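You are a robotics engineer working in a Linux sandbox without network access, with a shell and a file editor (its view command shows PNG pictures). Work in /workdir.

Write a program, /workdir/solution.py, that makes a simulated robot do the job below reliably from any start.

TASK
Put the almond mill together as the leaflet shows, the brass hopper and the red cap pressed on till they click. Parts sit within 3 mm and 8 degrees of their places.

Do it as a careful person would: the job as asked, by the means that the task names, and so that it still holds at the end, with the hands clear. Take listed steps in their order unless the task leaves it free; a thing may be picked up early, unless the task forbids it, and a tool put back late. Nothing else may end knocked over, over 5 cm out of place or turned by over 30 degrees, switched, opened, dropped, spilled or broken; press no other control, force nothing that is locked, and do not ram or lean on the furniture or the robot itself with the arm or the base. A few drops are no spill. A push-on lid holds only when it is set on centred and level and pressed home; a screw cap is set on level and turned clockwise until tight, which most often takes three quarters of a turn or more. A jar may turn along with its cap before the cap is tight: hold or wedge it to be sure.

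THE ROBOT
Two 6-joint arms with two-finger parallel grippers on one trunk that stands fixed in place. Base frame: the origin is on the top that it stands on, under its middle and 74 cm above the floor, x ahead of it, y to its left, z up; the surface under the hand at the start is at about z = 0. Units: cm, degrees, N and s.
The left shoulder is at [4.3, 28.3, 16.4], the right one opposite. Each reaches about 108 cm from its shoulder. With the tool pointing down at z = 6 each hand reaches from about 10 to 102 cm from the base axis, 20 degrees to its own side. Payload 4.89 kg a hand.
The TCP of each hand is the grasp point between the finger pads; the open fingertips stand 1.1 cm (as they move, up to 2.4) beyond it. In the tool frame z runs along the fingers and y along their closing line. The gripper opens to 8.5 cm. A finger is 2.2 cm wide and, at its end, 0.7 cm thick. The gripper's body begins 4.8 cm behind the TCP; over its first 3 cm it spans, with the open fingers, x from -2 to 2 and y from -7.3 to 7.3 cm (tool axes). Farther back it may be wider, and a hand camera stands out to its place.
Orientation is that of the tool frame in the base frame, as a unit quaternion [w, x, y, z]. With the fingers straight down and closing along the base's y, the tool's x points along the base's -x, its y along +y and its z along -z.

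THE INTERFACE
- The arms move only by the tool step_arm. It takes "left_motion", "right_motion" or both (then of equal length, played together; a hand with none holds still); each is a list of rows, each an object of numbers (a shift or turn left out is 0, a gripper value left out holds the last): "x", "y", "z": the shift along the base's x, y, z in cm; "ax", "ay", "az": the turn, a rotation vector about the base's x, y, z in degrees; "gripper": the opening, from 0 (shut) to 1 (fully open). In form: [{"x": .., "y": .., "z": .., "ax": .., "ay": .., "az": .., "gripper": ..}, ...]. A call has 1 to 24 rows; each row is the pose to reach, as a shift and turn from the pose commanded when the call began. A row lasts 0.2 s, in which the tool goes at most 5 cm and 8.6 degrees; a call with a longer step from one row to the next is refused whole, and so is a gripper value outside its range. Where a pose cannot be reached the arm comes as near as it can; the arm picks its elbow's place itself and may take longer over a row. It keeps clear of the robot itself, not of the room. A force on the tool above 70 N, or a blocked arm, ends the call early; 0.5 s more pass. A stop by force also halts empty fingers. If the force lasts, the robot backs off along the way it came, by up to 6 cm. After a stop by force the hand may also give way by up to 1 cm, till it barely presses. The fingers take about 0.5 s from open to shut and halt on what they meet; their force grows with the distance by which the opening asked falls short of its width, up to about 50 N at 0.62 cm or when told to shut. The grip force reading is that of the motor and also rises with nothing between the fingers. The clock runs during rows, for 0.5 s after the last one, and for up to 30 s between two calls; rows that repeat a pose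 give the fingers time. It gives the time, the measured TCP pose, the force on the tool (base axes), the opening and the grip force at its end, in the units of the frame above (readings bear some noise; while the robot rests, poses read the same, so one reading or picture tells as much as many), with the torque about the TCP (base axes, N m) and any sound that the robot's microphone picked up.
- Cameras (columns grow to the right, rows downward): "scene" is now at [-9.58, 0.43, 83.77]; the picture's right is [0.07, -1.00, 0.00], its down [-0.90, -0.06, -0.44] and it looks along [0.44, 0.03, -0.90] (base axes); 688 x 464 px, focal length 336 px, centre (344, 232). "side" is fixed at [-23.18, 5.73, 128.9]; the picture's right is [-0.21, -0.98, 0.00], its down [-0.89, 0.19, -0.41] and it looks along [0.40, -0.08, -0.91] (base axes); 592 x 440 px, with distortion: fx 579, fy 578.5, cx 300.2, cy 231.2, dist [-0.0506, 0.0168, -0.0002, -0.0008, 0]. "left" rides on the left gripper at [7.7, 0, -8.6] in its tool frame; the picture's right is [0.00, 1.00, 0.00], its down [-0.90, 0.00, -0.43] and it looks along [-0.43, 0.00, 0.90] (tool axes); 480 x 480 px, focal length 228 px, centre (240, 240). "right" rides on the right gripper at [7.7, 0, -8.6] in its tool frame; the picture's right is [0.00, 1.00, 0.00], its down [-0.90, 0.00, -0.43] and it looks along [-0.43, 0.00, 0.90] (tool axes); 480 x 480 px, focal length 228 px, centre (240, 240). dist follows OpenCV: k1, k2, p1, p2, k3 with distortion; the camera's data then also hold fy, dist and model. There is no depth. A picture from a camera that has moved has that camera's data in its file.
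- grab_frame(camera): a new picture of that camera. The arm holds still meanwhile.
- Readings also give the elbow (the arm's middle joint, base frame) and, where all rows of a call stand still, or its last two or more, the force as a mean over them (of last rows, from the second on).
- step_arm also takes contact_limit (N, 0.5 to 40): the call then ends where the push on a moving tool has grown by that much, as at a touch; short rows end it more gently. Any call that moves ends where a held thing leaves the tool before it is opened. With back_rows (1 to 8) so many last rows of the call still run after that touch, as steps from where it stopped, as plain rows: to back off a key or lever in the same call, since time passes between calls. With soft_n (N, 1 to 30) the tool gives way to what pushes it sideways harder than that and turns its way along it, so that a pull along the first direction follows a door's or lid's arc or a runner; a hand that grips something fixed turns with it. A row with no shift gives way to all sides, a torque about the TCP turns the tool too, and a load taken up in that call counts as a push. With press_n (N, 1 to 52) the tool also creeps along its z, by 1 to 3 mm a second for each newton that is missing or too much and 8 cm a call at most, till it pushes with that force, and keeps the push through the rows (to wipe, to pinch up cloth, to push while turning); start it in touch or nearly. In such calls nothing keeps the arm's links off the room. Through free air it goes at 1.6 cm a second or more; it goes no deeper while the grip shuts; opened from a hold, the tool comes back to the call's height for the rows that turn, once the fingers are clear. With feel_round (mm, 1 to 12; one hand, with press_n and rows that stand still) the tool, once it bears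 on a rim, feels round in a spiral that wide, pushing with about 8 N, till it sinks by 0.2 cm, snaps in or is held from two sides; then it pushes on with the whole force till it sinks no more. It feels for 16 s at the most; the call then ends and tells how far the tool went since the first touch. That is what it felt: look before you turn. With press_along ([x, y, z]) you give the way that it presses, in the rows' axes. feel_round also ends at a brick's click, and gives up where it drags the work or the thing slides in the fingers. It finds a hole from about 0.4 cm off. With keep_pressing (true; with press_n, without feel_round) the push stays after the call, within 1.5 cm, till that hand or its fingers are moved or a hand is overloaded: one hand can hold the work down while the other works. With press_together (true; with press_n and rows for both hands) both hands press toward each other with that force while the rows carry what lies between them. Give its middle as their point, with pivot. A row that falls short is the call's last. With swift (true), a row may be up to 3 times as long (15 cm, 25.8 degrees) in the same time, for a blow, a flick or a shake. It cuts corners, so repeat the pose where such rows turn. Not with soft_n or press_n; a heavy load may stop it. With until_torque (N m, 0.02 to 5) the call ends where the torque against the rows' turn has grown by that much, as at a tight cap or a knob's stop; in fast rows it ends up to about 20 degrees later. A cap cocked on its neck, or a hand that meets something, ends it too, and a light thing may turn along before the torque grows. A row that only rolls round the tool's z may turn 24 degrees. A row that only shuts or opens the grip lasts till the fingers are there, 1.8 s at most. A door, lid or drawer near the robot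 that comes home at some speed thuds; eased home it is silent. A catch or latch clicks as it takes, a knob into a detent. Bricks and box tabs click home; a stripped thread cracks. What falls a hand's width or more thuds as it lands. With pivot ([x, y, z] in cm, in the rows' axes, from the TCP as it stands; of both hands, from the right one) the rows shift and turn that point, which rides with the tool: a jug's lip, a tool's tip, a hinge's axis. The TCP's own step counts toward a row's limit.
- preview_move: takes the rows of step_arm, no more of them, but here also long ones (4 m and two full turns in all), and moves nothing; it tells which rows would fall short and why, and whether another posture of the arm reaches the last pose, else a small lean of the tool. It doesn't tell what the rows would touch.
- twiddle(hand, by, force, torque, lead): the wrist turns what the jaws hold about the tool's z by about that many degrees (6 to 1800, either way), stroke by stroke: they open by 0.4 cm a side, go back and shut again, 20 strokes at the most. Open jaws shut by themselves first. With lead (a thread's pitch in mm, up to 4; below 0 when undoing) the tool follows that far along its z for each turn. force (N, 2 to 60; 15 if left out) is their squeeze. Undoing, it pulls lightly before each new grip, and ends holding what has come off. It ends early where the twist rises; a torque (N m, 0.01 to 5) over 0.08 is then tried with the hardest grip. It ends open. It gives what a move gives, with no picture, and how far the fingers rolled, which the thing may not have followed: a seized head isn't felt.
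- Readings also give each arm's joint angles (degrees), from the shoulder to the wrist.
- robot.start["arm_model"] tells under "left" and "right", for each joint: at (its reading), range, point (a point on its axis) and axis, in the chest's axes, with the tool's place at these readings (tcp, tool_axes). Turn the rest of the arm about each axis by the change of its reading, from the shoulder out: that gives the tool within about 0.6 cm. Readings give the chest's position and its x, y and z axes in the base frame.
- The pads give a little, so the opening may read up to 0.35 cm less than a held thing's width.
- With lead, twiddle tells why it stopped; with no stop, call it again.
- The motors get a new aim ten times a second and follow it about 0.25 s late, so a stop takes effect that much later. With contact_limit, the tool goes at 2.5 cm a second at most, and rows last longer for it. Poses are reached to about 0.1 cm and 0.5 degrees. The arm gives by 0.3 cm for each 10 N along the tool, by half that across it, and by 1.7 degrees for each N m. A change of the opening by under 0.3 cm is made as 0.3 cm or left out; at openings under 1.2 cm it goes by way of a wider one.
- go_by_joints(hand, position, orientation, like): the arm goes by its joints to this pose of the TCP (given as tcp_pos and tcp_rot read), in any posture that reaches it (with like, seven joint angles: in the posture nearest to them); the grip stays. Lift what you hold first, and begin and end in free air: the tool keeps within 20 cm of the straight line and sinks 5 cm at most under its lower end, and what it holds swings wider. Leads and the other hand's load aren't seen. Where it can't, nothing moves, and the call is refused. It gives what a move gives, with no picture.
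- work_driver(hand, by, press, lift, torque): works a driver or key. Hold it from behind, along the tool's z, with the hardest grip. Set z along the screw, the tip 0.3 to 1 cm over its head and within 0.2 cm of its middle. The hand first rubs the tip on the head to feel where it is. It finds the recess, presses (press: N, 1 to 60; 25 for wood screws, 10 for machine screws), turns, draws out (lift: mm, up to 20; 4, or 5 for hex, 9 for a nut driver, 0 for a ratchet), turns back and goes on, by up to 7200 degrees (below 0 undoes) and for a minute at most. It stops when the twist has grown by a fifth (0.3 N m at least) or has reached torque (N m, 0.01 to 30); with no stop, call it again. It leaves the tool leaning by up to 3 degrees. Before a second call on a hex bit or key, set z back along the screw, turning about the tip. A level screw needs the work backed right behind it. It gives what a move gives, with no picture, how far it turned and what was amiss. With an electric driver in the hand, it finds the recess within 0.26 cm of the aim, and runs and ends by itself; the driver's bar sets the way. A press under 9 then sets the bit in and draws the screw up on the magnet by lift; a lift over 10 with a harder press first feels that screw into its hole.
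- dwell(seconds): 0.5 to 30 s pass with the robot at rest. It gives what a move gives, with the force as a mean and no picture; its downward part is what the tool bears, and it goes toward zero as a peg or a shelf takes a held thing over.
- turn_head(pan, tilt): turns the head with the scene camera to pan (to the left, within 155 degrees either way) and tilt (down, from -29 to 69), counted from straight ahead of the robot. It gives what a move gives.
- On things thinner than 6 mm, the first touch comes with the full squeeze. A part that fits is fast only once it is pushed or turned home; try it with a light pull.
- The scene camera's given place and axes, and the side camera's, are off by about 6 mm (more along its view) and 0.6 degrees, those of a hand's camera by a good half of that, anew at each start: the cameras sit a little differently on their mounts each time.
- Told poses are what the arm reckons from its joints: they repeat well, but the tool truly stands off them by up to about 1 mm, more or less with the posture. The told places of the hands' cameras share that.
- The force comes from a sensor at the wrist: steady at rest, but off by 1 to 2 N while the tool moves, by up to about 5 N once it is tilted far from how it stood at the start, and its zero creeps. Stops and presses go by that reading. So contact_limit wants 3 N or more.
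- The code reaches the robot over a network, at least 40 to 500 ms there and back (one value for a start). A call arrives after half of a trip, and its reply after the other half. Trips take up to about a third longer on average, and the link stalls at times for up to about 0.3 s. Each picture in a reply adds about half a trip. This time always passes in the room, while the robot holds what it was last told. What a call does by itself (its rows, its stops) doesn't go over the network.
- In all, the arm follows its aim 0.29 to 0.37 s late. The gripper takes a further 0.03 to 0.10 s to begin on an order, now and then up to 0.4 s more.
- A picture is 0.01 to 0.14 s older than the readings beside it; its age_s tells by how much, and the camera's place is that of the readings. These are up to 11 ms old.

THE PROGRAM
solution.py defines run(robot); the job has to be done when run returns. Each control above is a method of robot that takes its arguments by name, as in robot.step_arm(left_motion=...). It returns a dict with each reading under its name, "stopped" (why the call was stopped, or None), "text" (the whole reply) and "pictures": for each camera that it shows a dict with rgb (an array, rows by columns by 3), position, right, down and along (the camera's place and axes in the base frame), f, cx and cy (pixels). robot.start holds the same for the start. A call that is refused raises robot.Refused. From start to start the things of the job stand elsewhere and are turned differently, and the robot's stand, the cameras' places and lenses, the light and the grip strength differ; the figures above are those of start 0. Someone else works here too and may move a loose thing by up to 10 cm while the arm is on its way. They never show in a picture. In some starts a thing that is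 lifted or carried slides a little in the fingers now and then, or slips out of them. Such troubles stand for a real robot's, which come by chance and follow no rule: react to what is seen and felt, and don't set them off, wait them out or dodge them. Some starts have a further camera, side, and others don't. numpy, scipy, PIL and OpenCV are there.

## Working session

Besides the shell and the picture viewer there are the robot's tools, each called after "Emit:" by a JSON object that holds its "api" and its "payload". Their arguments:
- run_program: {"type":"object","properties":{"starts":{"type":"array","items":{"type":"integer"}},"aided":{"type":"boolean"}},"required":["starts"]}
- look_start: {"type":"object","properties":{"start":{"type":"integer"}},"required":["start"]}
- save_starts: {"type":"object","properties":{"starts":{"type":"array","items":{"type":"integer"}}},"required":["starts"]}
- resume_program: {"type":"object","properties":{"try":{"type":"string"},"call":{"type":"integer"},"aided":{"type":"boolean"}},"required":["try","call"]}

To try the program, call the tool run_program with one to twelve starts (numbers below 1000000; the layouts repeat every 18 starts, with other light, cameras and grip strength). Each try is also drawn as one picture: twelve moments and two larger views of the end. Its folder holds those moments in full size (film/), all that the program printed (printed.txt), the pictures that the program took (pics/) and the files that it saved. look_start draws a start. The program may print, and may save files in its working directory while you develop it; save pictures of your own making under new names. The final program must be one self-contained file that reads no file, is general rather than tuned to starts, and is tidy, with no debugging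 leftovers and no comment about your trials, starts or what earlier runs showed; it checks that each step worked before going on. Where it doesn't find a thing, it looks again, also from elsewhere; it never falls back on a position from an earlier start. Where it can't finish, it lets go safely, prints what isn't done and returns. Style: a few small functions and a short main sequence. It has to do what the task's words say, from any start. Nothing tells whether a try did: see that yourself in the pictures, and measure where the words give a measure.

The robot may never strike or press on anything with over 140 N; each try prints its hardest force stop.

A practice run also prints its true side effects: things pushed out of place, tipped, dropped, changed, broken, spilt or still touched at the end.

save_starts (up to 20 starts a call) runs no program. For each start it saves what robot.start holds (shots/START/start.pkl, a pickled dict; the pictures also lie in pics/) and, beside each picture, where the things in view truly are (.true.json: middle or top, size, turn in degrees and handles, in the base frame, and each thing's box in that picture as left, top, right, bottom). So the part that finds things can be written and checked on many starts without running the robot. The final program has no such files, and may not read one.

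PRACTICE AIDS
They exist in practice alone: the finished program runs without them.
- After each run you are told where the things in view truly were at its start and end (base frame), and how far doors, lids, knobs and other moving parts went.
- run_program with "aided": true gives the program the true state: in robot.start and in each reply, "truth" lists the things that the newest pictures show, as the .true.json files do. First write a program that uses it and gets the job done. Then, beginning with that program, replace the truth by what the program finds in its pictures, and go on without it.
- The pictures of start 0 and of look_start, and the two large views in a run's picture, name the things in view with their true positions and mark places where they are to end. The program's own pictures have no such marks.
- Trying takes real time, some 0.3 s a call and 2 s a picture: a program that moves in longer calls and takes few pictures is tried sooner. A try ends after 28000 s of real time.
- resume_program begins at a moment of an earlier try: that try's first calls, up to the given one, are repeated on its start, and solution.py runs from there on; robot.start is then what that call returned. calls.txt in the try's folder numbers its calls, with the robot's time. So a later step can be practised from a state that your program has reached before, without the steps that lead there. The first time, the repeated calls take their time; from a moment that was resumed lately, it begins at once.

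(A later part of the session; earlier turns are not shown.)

Emit:
{"api": "run_program", "payload": {"starts": [4009,4010,4011,4012,4013,4014,4015,4016,4017]}}

```text
start 4009: the program ran to its end; ended at 696 s after 516 calls; force stops 0; side effects: none; picture: runs/032_start4009/film.png
truly, at the start (base frame, cm): mill foot middle [32.8, 4.9, 1.4], turned -93.0 degrees; catch cup middle [32.5, 17.1, 3.8], turned -81.0 degrees; burr housing middle [18.7, 20.4, 2.0], turned -35.0 degrees; ring burr middle [42.8, 16.8, 1.8], turned 48.0 degrees; burr spindle middle [38.0, 23.0, 6.6], turned -90.0 degrees; hopper lid middle [28.6, -17.1, 2.0], turned 176.0 degrees; mill crank middle [26.8, -27.8, 2.2], turned -75.0 degrees; wooden grip middle [17.4, -15.6, 1.2], turned -136.0 degrees; hopper middle [39.2, -7.3, 4.1], turned -179.0 degrees; spindle cap middle [32.1, -3.8, 0.9], turned 180.0 degrees; mill leaflet middle [57.0, 6.0, 13.3], turned -90.0 degrees; crank board middle [32.0, -16.5, 1.0], turned -90.0 degrees; mill parts board middle [32.0, 28.5, 1.2], turned -90.0 degrees; napkin middle [33.6, -48.8, 3.2], its own corners [[34.8, -41.5, 0.0], [39.9, -49.2, 0.4], [32.7, -56.8, 0.1], [29.3, -49.5, 3.5]], 19% lying open
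truly, at the end (base frame, cm): mill foot middle [32.8, 4.9, 1.4], turned -93.0 degrees; catch cup middle [32.8, 4.9, 4.0], turned -93.0 degrees; burr housing middle [32.8, 4.9, 7.2], turned -3.0 degrees; ring burr middle [32.8, 4.9, 8.3], turned 57.0 degrees; burr spindle middle [32.8, 5.0, 11.4], turned -96.0 degrees; hopper lid middle [32.8, 5.0, 13.8], turned 170.0 degrees; mill crank middle [29.1, 5.4, 16.5], turned 174.0 degrees; wooden grip middle [25.3, 5.8, 17.5], turned -127.0 degrees; hopper middle [32.8, 4.9, 10.3], turned -176.0 degrees; spindle cap middle [32.7, 5.0, 16.9], turned -143.0 degrees; napkin middle [33.6, -48.8, 3.2], its own corners [[34.8, -41.5, 0.0], [39.9, -49.2, 0.4], [32.7, -56.8, 0.1], [29.3, -49.5, 3.5]], 19% lying open; mill parts board middle [32.0, 28.5, 1.2], turned -90.0 degrees; crank board middle [32.0, -16.5, 1.0], turned -90.0 degrees
spindle cap: it slipped out of the fingers
The mill is put together.

start 4010: the program ran to its end; ended at 749 s after 437 calls; force stops 0; side effects: none; picture: runs/032_start4010/film.png
truly, at the start (base frame, cm): mill foot middle [28.8, -0.1, 1.4], turned 18.0 degrees; catch cup middle [18.5, 12.8, 3.4], turned 112.0 degrees; burr housing middle [31.0, 22.6, 2.3], turned 135.0 degrees; ring burr middle [40.3, 33.7, 2.1], turned 96.0 degrees; burr spindle middle [38.0, 18.0, 6.6], turned -90.0 degrees; hopper lid middle [36.6, -33.9, 2.0], turned -57.0 degrees; mill crank middle [18.9, -27.0, 2.2], turned 110.0 degrees; wooden grip middle [36.5, -26.5, 2.8], turned 82.0 degrees; hopper middle [42.2, -15.2, 4.1], turned 76.0 degrees; spindle cap middle [44.3, -31.0, 0.8], turned 76.0 degrees; mill leaflet middle [57.5, 0.5, 13.3], turned -91.0 degrees; crank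 board middle [31.4, -22.5, 1.0], turned -91.0 degrees; mill parts board middle [32.0, 23.5, 1.2], turned -90.0 degrees
truly, at the end (base frame, cm): mill foot middle [28.8, -0.1, 1.4], turned 18.0 degrees; catch cup middle [28.8, -0.1, 4.0], turned 108.0 degrees; burr housing middle [28.7, -0.1, 7.2], turned 108.0 degrees; ring burr middle [28.7, -0.1, 8.3], turned 108.0 degrees; burr spindle middle [28.7, -0.1, 11.4], turned -72.0 degrees; hopper lid middle [28.7, -0.1, 13.8], turned -45.0 degrees; mill crank middle [32.3, 1.0, 16.5], turned 18.0 degrees; wooden grip middle [35.7, 2.2, 17.5], turned 70.0 degrees; hopper middle [28.7, -0.1, 10.3], turned 77.0 degrees; spindle cap middle [28.8, -0.1, 16.9], turned 89.0 degrees; napkin middle [33.6, -53.8, 3.2], its own corners [[34.8, -46.5, 0.0], [39.9, -54.2, 0.4], [32.7, -61.8, 0.1], [29.3, -54.5, 3.5]], 19% lying open; mill parts board middle [32.0, 23.5, 1.2], turned -90.0 degrees; crank board middle [31.4, -22.5, 1.0], turned -91.0 degrees
catch cup: it is no longer there
The mill is put together.

start 4011: the program ran to its end; ended at 653 s after 410 calls; force stops 0; side effects: none; picture: runs/032_start4011/film.png
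truly, at the start (base frame, cm): mill foot middle [37.0, -11.1, 1.4], turned -93.0 degrees; catch cup middle [32.6, 20.6, 3.8], turned -110.0 degrees; burr housing middle [27.9, 11.2, 2.3], turned 70.0 degrees; ring burr middle [27.2, 2.2, 1.7], turned 7.0 degrees; burr spindle middle [36.5, 10.1, 6.6], turned -87.0 degrees; hopper lid middle [21.8, -23.5, 2.0], turned -153.0 degrees; mill crank middle [23.5, -35.0, 2.5], turned 59.0 degrees; wooden grip middle [47.9, -41.4, 1.2], turned -93.0 degrees; hopper middle [40.3, -23.0, 4.1], turned 151.0 degrees; spindle cap middle [33.3, -38.3, 1.8], turned 22.0 degrees; mill leaflet middle [57.1, -12.6, 13.3], turned -93.0 degrees; crank board middle [31.7, -31.7, 1.0], turned -89.0 degrees; mill parts board middle [30.2, 15.2, 1.2], turned -87.0 degrees; napkin middle [33.6, -63.8, 3.2], its own corners [[34.8, -56.5, 0.0], [39.9, -64.1, 0.4], [32.7, -71.8, 0.1], [29.4, -64.5, 3.5]], 19% lying open
truly, at the end (base frame, cm): mill foot middle [37.0, -11.1, 1.4], turned -93.0 degrees; catch cup middle [37.0, -11.1, 4.0], turned -93.0 degrees; burr housing middle [37.0, -11.2, 7.2], turned 87.0 degrees; ring burr middle [36.9, -11.2, 8.3], turned 27.0 degrees; burr spindle middle [36.9, -11.2, 11.4], turned -93.0 degrees; hopper lid middle [37.0, -11.2, 13.8], turned -157.0 degrees; mill crank middle [36.7, -14.9, 16.5], turned -93.0 degrees; wooden grip middle [36.5, -18.7, 17.5], turned -175.0 degrees; hopper middle [37.0, -11.2, 10.3], turned 151.0 degrees; spindle cap middle [36.9, -11.3, 16.9], turned 29.0 degrees; crank board middle [31.7, -31.7, 1.0], turned -89.0 degrees; napkin middle [33.6, -63.8, 3.2], its own corners [[34.8, -56.5, 0.0], [39.9, -64.1, 0.4], [32.7, -71.8, 0.1], [29.4, -64.5, 3.5]], 19%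 lying open; mill leaflet middle [57.1, -12.6, 13.3], turned -93.0 degrees; mill parts board middle [30.2, 15.1, 1.2], turned -87.0 degrees
The mill is put together.

start 4012: the program ran to its end; ended at 601 s after 436 calls; force stops 0; side effects: none; picture: runs/032_start4012/film.png
truly, at the start (base frame, cm): mill foot middle [37.9, 5.7, 1.4], turned 2.0 degrees; catch cup middle [41.7, 38.1, 3.8], turned 123.0 degrees; burr housing middle [26.0, 18.3, 2.3], turned -154.0 degrees; ring burr middle [38.6, 16.0, 1.8], turned -142.0 degrees; burr spindle middle [38.0, 23.0, 6.6], turned -90.0 degrees; hopper lid middle [22.5, -10.8, 2.0], turned 123.0 degrees; mill crank middle [19.9, -24.1, 2.2], turned -134.0 degrees; wooden grip middle [30.2, -26.6, 2.8], turned -4.0 degrees; hopper middle [42.0, -12.5, 4.1], turned -94.0 degrees; spindle cap middle [31.1, -20.2, 1.8], turned -24.0 degrees; mill leaflet middle [56.9, 7.0, 13.3], turned -89.0 degrees; crank board middle [31.9, -16.7, 1.0], turned -89.0 degrees; mill parts board middle [32.0, 28.5, 1.2], turned -90.0 degrees
truly, at the end (base frame, cm): mill foot middle [37.9, 5.7, 1.4], turned 2.0 degrees; catch cup middle [37.9, 5.7, 4.0], turned 93.0 degrees; burr housing middle [37.8, 5.7, 7.2], turned -177.0 degrees; ring burr middle [37.8, 5.7, 8.3], turned -117.0 degrees; burr spindle middle [37.8, 5.7, 11.4], turned -90.0 degrees; hopper lid middle [37.8, 5.7, 13.8], turned 126.0 degrees; mill crank middle [37.8, 2.0, 16.5], turned -90.0 degrees; wooden grip middle [37.8, -1.7, 17.5], turned 5.0 degrees; hopper middle [37.8, 5.7, 10.3], turned -86.0 degrees; spindle cap middle [37.8, 5.6, 16.9], turned -25.0 degrees; napkin middle [33.6, -48.8, 3.2], its own corners [[34.8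, -41.5, 0.0], [39.9, -49.2, 0.4], [32.7, -56.8, 0.1], [29.3, -49.5, 3.5]], 19% lying open; mill parts board middle [32.0, 28.6, 1.2], turned -90.0 degrees; crank board middle [31.9, -16.7, 1.0], turned -89.0 degrees
burr housing: it is no longer there
The mill is put together.

start 4013: the program ran to its end; ended at 647 s after 435 calls; force stops 0; side effects: none; picture: runs/032_start4013/film.png
truly, at the start (base frame, cm): mill foot middle [41.8, 1.6, 1.4], turned -87.0 degrees; catch cup middle [38.2, 29.1, 3.8], turned -141.0 degrees; burr housing middle [27.0, 33.1, 2.3], turned -4.0 degrees; ring burr middle [24.9, 24.6, 2.1], turned -96.0 degrees; burr spindle middle [39.5, 18.8, 6.6], turned -96.0 degrees; hopper lid middle [35.4, -25.2, 2.0], turned -66.0 degrees; mill crank middle [26.5, -34.0, 2.1], turned 82.0 degrees; wooden grip middle [16.2, -23.5, 1.2], turned -54.0 degrees; hopper middle [45.5, -10.1, 3.8], turned 54.0 degrees; spindle cap middle [41.9, -33.6, 1.8], turned 145.0 degrees; mill leaflet middle [63.0, 0.4, 13.3], turned -91.0 degrees; crank board middle [37.1, -23.2, 1.0], turned -83.0 degrees; mill parts board middle [34.1, 24.8, 1.2], turned -96.0 degrees; napkin middle [38.6, -53.8, 3.2], its own corners [[39.8, -46.5, 0.0], [44.9, -54.2, 0.4], [37.7, -61.8, 0.1], [34.3, -54.5, 3.5]], 19% lying open
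truly, at the end (base frame, cm): mill foot middle [41.8, 1.6, 1.4], turned -87.0 degrees; catch cup middle [41.9, 1.6, 4.0], turned -87.0 degrees; burr housing middle [41.8, 1.5, 7.2], turned 3.0 degrees; ring burr middle [41.9, 1.5, 8.3], turned -117.0 degrees; burr spindle middle [41.9, 1.5, 11.4], turned -87.0 degrees; hopper lid middle [41.9, 1.5, 13.8], turned -55.0 degrees; mill crank middle [45.6, 1.7, 16.5], turned 3.0 degrees; wooden grip middle [49.3, 1.8, 17.5], turned -54.0 degrees; hopper middle [41.8, 1.5, 10.3], turned 67.0 degrees; spindle cap middle [42.0, 1.5, 16.9], turned 142.0 degrees; napkin middle [38.6, -53.8, 3.2], its own corners [[39.8, -46.5, 0.0], [44.9, -54.2, 0.4], [37.7, -61.8, 0.1], [34.3, -54.5, 3.5]], 19% lying open; mill parts board middle [34.1, 24.7, 1.2], turned -96.0 degrees; crank board middle [37.1, -23.2, 1.0], turned -83.0 degrees
The mill is put together.

start 4014: the program ran to its end; ended at 576 s after 422 calls; force stops 0; side effects: none; picture: runs/032_start4014/film.png
truly, at the start (base frame, cm): mill foot middle [26.8, 6.3, 1.4], turned -173.0 degrees; catch cup middle [29.0, 24.7, 3.8], turned 66.0 degrees; burr housing middle [19.1, 19.9, 2.2], turned -30.0 degrees; ring burr middle [42.4, 27.7, 2.1], turned 43.0 degrees; burr spindle middle [37.3, 24.8, 6.6], turned -87.0 degrees; hopper lid middle [26.2, -9.9, 2.0], turned -169.0 degrees; mill crank middle [21.0, -28.4, 2.4], turned 159.0 degrees; wooden grip middle [25.7, -18.8, 2.8], turned 175.0 degrees; hopper middle [39.4, -9.3, 4.1], turned 144.0 degrees; spindle cap middle [22.1, -22.7, 1.8], turned -98.0 degrees; mill leaflet middle [57.6, 5.3, 13.3], turned -89.0 degrees; mill parts board middle [31.0, 30.0, 1.2], turned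 -87.0 degrees; crank board middle [31.6, -18.7, 1.0], turned -89.0 degrees
truly, at the end (base frame, cm): mill foot middle [26.8, 6.3, 1.4], turned -173.0 degrees; catch cup middle [26.8, 6.3, 4.0], turned 97.0 degrees; burr housing middle [26.7, 6.4, 7.1], turned 7.0 degrees; ring burr middle [26.6, 6.3, 8.3], turned 7.0 degrees; burr spindle middle [26.6, 6.3, 11.4], turned -84.0 degrees; hopper lid middle [26.6, 6.3, 13.8], turned -174.0 degrees; mill crank middle [23.0, 5.9, 16.5], turned -174.0 degrees; wooden grip middle [19.2, 5.5, 17.5], turned 167.0 degrees; hopper middle [26.7, 6.4, 10.3], turned 140.0 degrees; spindle cap middle [26.5, 6.3, 16.9], turned -99.0 degrees; napkin middle [33.6, -48.8, 3.2], its own corners [[34.8, -41.5, 0.0], [39.9, -49.2, 0.4], [32.7, -56.8, 0.1], [29.3, -49.5, 3.5]], 19% lying open; mill parts board middle [31.1, 30.0, 1.2], turned -87.0 degrees; crank board middle [31.6, -18.7, 1.0], turned -89.0 degrees
hopper lid: it is no longer there
The mill is put together.

start 4015: the program ran to its end; ended at 685 s after 458 calls; force stops 0; side effects: none; picture: runs/032_start4015/film.png
truly, at the start (base frame, cm): mill foot middle [40.5, 2.3, 1.4], turned -101.0 degrees; catch cup middle [39.5, 32.3, 3.8], turned -174.0 degrees; burr housing middle [36.2, 15.8, 2.3], turned 88.0 degrees; ring burr middle [23.5, 28.9, 1.8], turned 99.0 degrees; burr spindle middle [43.3, 19.5, 6.6], turned -85.0 degrees; hopper lid middle [24.5, -22.4, 1.8], turned -172.0 degrees; mill crank middle [34.5, -11.4, 2.1], turned -138.0 degrees; wooden grip middle [20.0, -16.0, 1.8], turned -64.0 degrees; hopper middle [44.7, -20.5, 4.1], turned 29.0 degrees; spindle cap middle [24.9, -29.4, 1.8], turned -72.0 degrees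; mill leaflet middle [62.5, 6.1, 13.3], turned -92.0 degrees; mill parts board middle [36.9, 24.5, 1.2], turned -85.0 degrees; crank board middle [37.3, -21.8, 1.0], turned -94.0 degrees
truly, at the end (base frame, cm): mill foot middle [40.5, 2.3, 1.4], turned -101.0 degrees; catch cup middle [40.5, 2.4, 4.0], turned 169.0 degrees; burr housing middle [40.5, 2.3, 7.1], turned 79.0 degrees; ring burr middle [40.5, 2.3, 8.3], turned 139.0 degrees; burr spindle middle [40.5, 2.3, 11.4], turned -102.0 degrees; hopper lid middle [40.5, 2.3, 13.8], turned 161.0 degrees; mill crank middle [39.7, -1.3, 16.5], turned -102.0 degrees; wooden grip middle [38.9, -5.0, 17.5], turned -58.0 degrees; hopper middle [40.5, 2.3, 10.3], turned 18.0 degrees; spindle cap middle [40.4, 2.2, 16.9], turned -75.0 degrees; napkin middle [38.6, -53.8, 3.2], its own corners [[39.8, -46.5, 0.0], [44.9, -54.2, 0.4], [37.7, -61.8, 0.1], [34.3, -54.5, 3.5]], 19% lying open; mill parts board middle [36.9, 24.4, 1.2], turned -85.0 degrees; crank board middle [37.3, -21.8, 1.0], turned -94.0 degrees
The mill is put together.

start 4016: the program ran to its end; ended at 598 s after 426 calls; force stops 0; side effects: none; picture: runs/032_start4016/film.png
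truly, at the start (base frame, cm): mill foot middle [34.7, 1.2, 1.4], turned 73.0 degrees; catch cup middle [43.7, 32.2, 3.5], turned 6.0 degrees; burr housing middle [21.6, 29.1, 2.3], turned 170.0 degrees; ring burr middle [29.7, 32.9, 2.1], turned 40.0 degrees; burr spindle middle [35.2, 18.5, 6.6], turned -96.0 degrees; hopper lid middle [19.2, -31.6, 1.6], turned 39.0 degrees; mill crank middle [30.5, -22.0, 2.5], turned 149.0 degrees; wooden grip middle [25.9, -10.3, 2.8], turned 66.0 degrees; hopper middle [40.1, -11.8, 4.1], turned -180.0 degrees; spindle cap middle [42.2, -33.9, 0.8], turned -39.0 degrees; mill leaflet middle [57.2, -1.3, 13.3], turned -90.0 degrees; crank board middle [32.0, -21.5, 1.0], turned -90.0 degrees; mill parts board middle [29.7, 24.6, 1.2], turned -96.0 degrees
truly, at the end (base frame, cm): mill foot middle [34.7, 1.2, 1.4], turned 73.0 degrees; catch cup middle [34.7, 1.2, 4.0], turned -17.0 degrees; burr housing middle [34.8, 1.2, 7.2], turned 163.0 degrees; ring burr middle [34.7, 1.2, 8.3], turned 43.0 degrees; burr spindle middle [34.7, 1.2, 11.4], turned -108.0 degrees; hopper lid middle [34.7, 1.2, 13.8], turned 14.0 degrees; mill crank middle [31.2, 2.3, 16.5], turned 162.0 degrees; wooden grip middle [27.6, 3.5, 17.5], turned 60.0 degrees; hopper middle [34.8, 1.2, 10.3], turned -174.0 degrees; spindle cap middle [34.6, 1.2, 16.9], turned -110.0 degrees; napkin middle [33.6, -53.8, 3.2], its own corners [[34.8, -46.5, 0.0], [39.9, -54.2, 0.4], [32.7, -61.8, 0.1], [29.3, -54.5, 3.5]], 19% lying open; mill parts board middle [29.8, 24.6, 1.2], turned -96.0 degrees; crank board middle [32.0, -21.5, 1.0], turned -90.0 degrees
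The mill is put together.

start 4017: the program ran to its end; ended at 680 s after 506 calls; force stops 0; side effects: none; picture: runs/032_start4017/film.png
truly, at the start (base frame, cm): mill foot middle [35.6, 0.5, 1.4], turned -20.0 degrees; catch cup middle [46.6, 32.7, 3.8], turned 12.0 degrees; burr housing middle [32.9, 31.1, 2.3], turned -164.0 degrees; ring burr middle [24.6, 21.2, 1.8], turned -116.0 degrees; burr spindle middle [43.6, 22.3, 6.6], turned -85.0 degrees; hopper lid middle [24.5, -32.4, 1.6], turned 44.0 degrees; mill crank middle [49.9, -29.0, 1.5], turned -95.0 degrees; wooden grip middle [37.3, -26.0, 2.8], turned -160.0 degrees; hopper middle [33.2, -16.8, 4.1], turned 10.0 degrees; spindle cap middle [52.3, -20.2, 0.8], turned 161.0 degrees; mill leaflet middle [62.4, 2.1, 13.3], turned -92.0 degrees; mill parts board middle [37.1, 27.2, 1.2], turned -85.0 degrees; crank board middle [37.0, -21.5, 1.0], turned -90.0 degrees
truly, at the end (base frame, cm): mill foot middle [35.6, 0.5, 1.4], turned -20.0 degrees; catch cup middle [35.6, 0.5, 4.0], turned -21.0 degrees; burr housing middle [35.5, 0.5, 7.2], turned 159.0 degrees; ring burr middle [35.5, 0.5, 8.3], turned -80.0 degrees; burr spindle middle [35.5, 0.5, 11.4], turned -111.0 degrees; hopper lid middle [35.5, 0.5, 13.8], turned 19.0 degrees; mill crank middle [34.1, -3.0, 16.5], turned -110.0 degrees; wooden grip middle [32.8, -6.5, 17.5], turned -167.0 degrees; hopper middle [35.5, 0.5, 10.3], turned 8.0 degrees; spindle cap middle [35.4, 0.4, 16.9], turned -150.0 degrees; napkin middle [38.6, -53.8, 3.2], its own corners [[39.8, -46.5, 0.0], [44.9, -54.2, 0.4], [37.7, -61.8, 0.1], [34.3, -54.5, 3.5]], 19% lying open; mill parts board middle [37.2, 27.2, 1.2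], turned -85.0 degrees; crank board middle [37.0, -21.5, 1.0], turned -90.0 degrees
hopper: it is no longer there
The mill is put together.
```

```bash
cd /workdir && md5sum solution.py dev/final_031.py && python3 -m py_compile solution.py && echo compiled && ls -d runs/032_* | tail -20
```

```text
7b7660d28731b4d37d5ee45391678bad  solution.py
7b7660d28731b4d37d5ee45391678bad  dev/final_031.py
compiled
runs/032_start4009
runs/032_start4010
runs/032_start4011
runs/032_start4012
runs/032_start4013
runs/032_start4014
runs/032_start4015
runs/032_start4016
runs/032_start4017
```

View /workdir/runs/032_start4017/film.png

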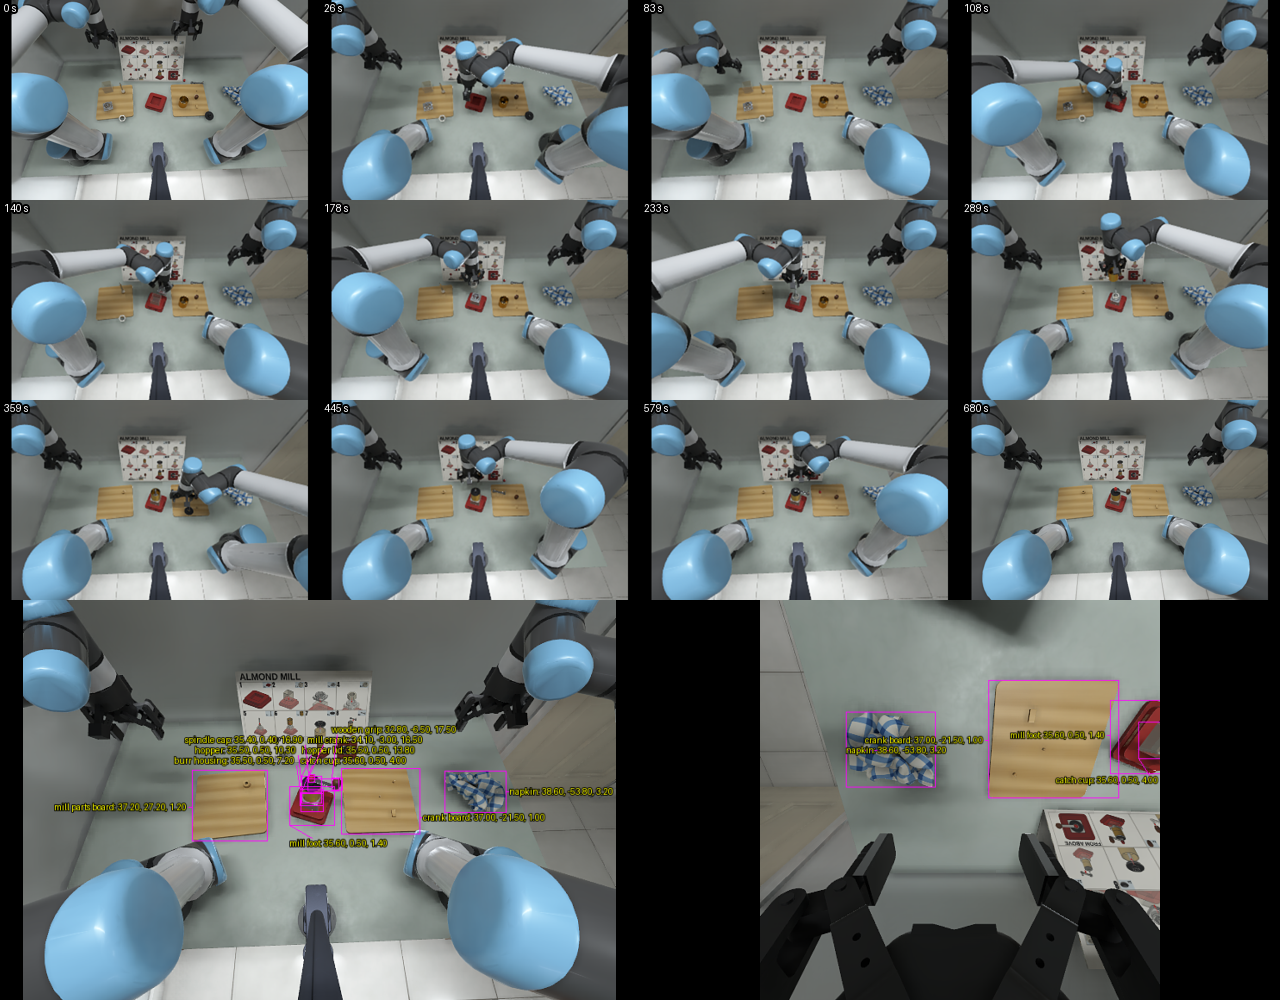

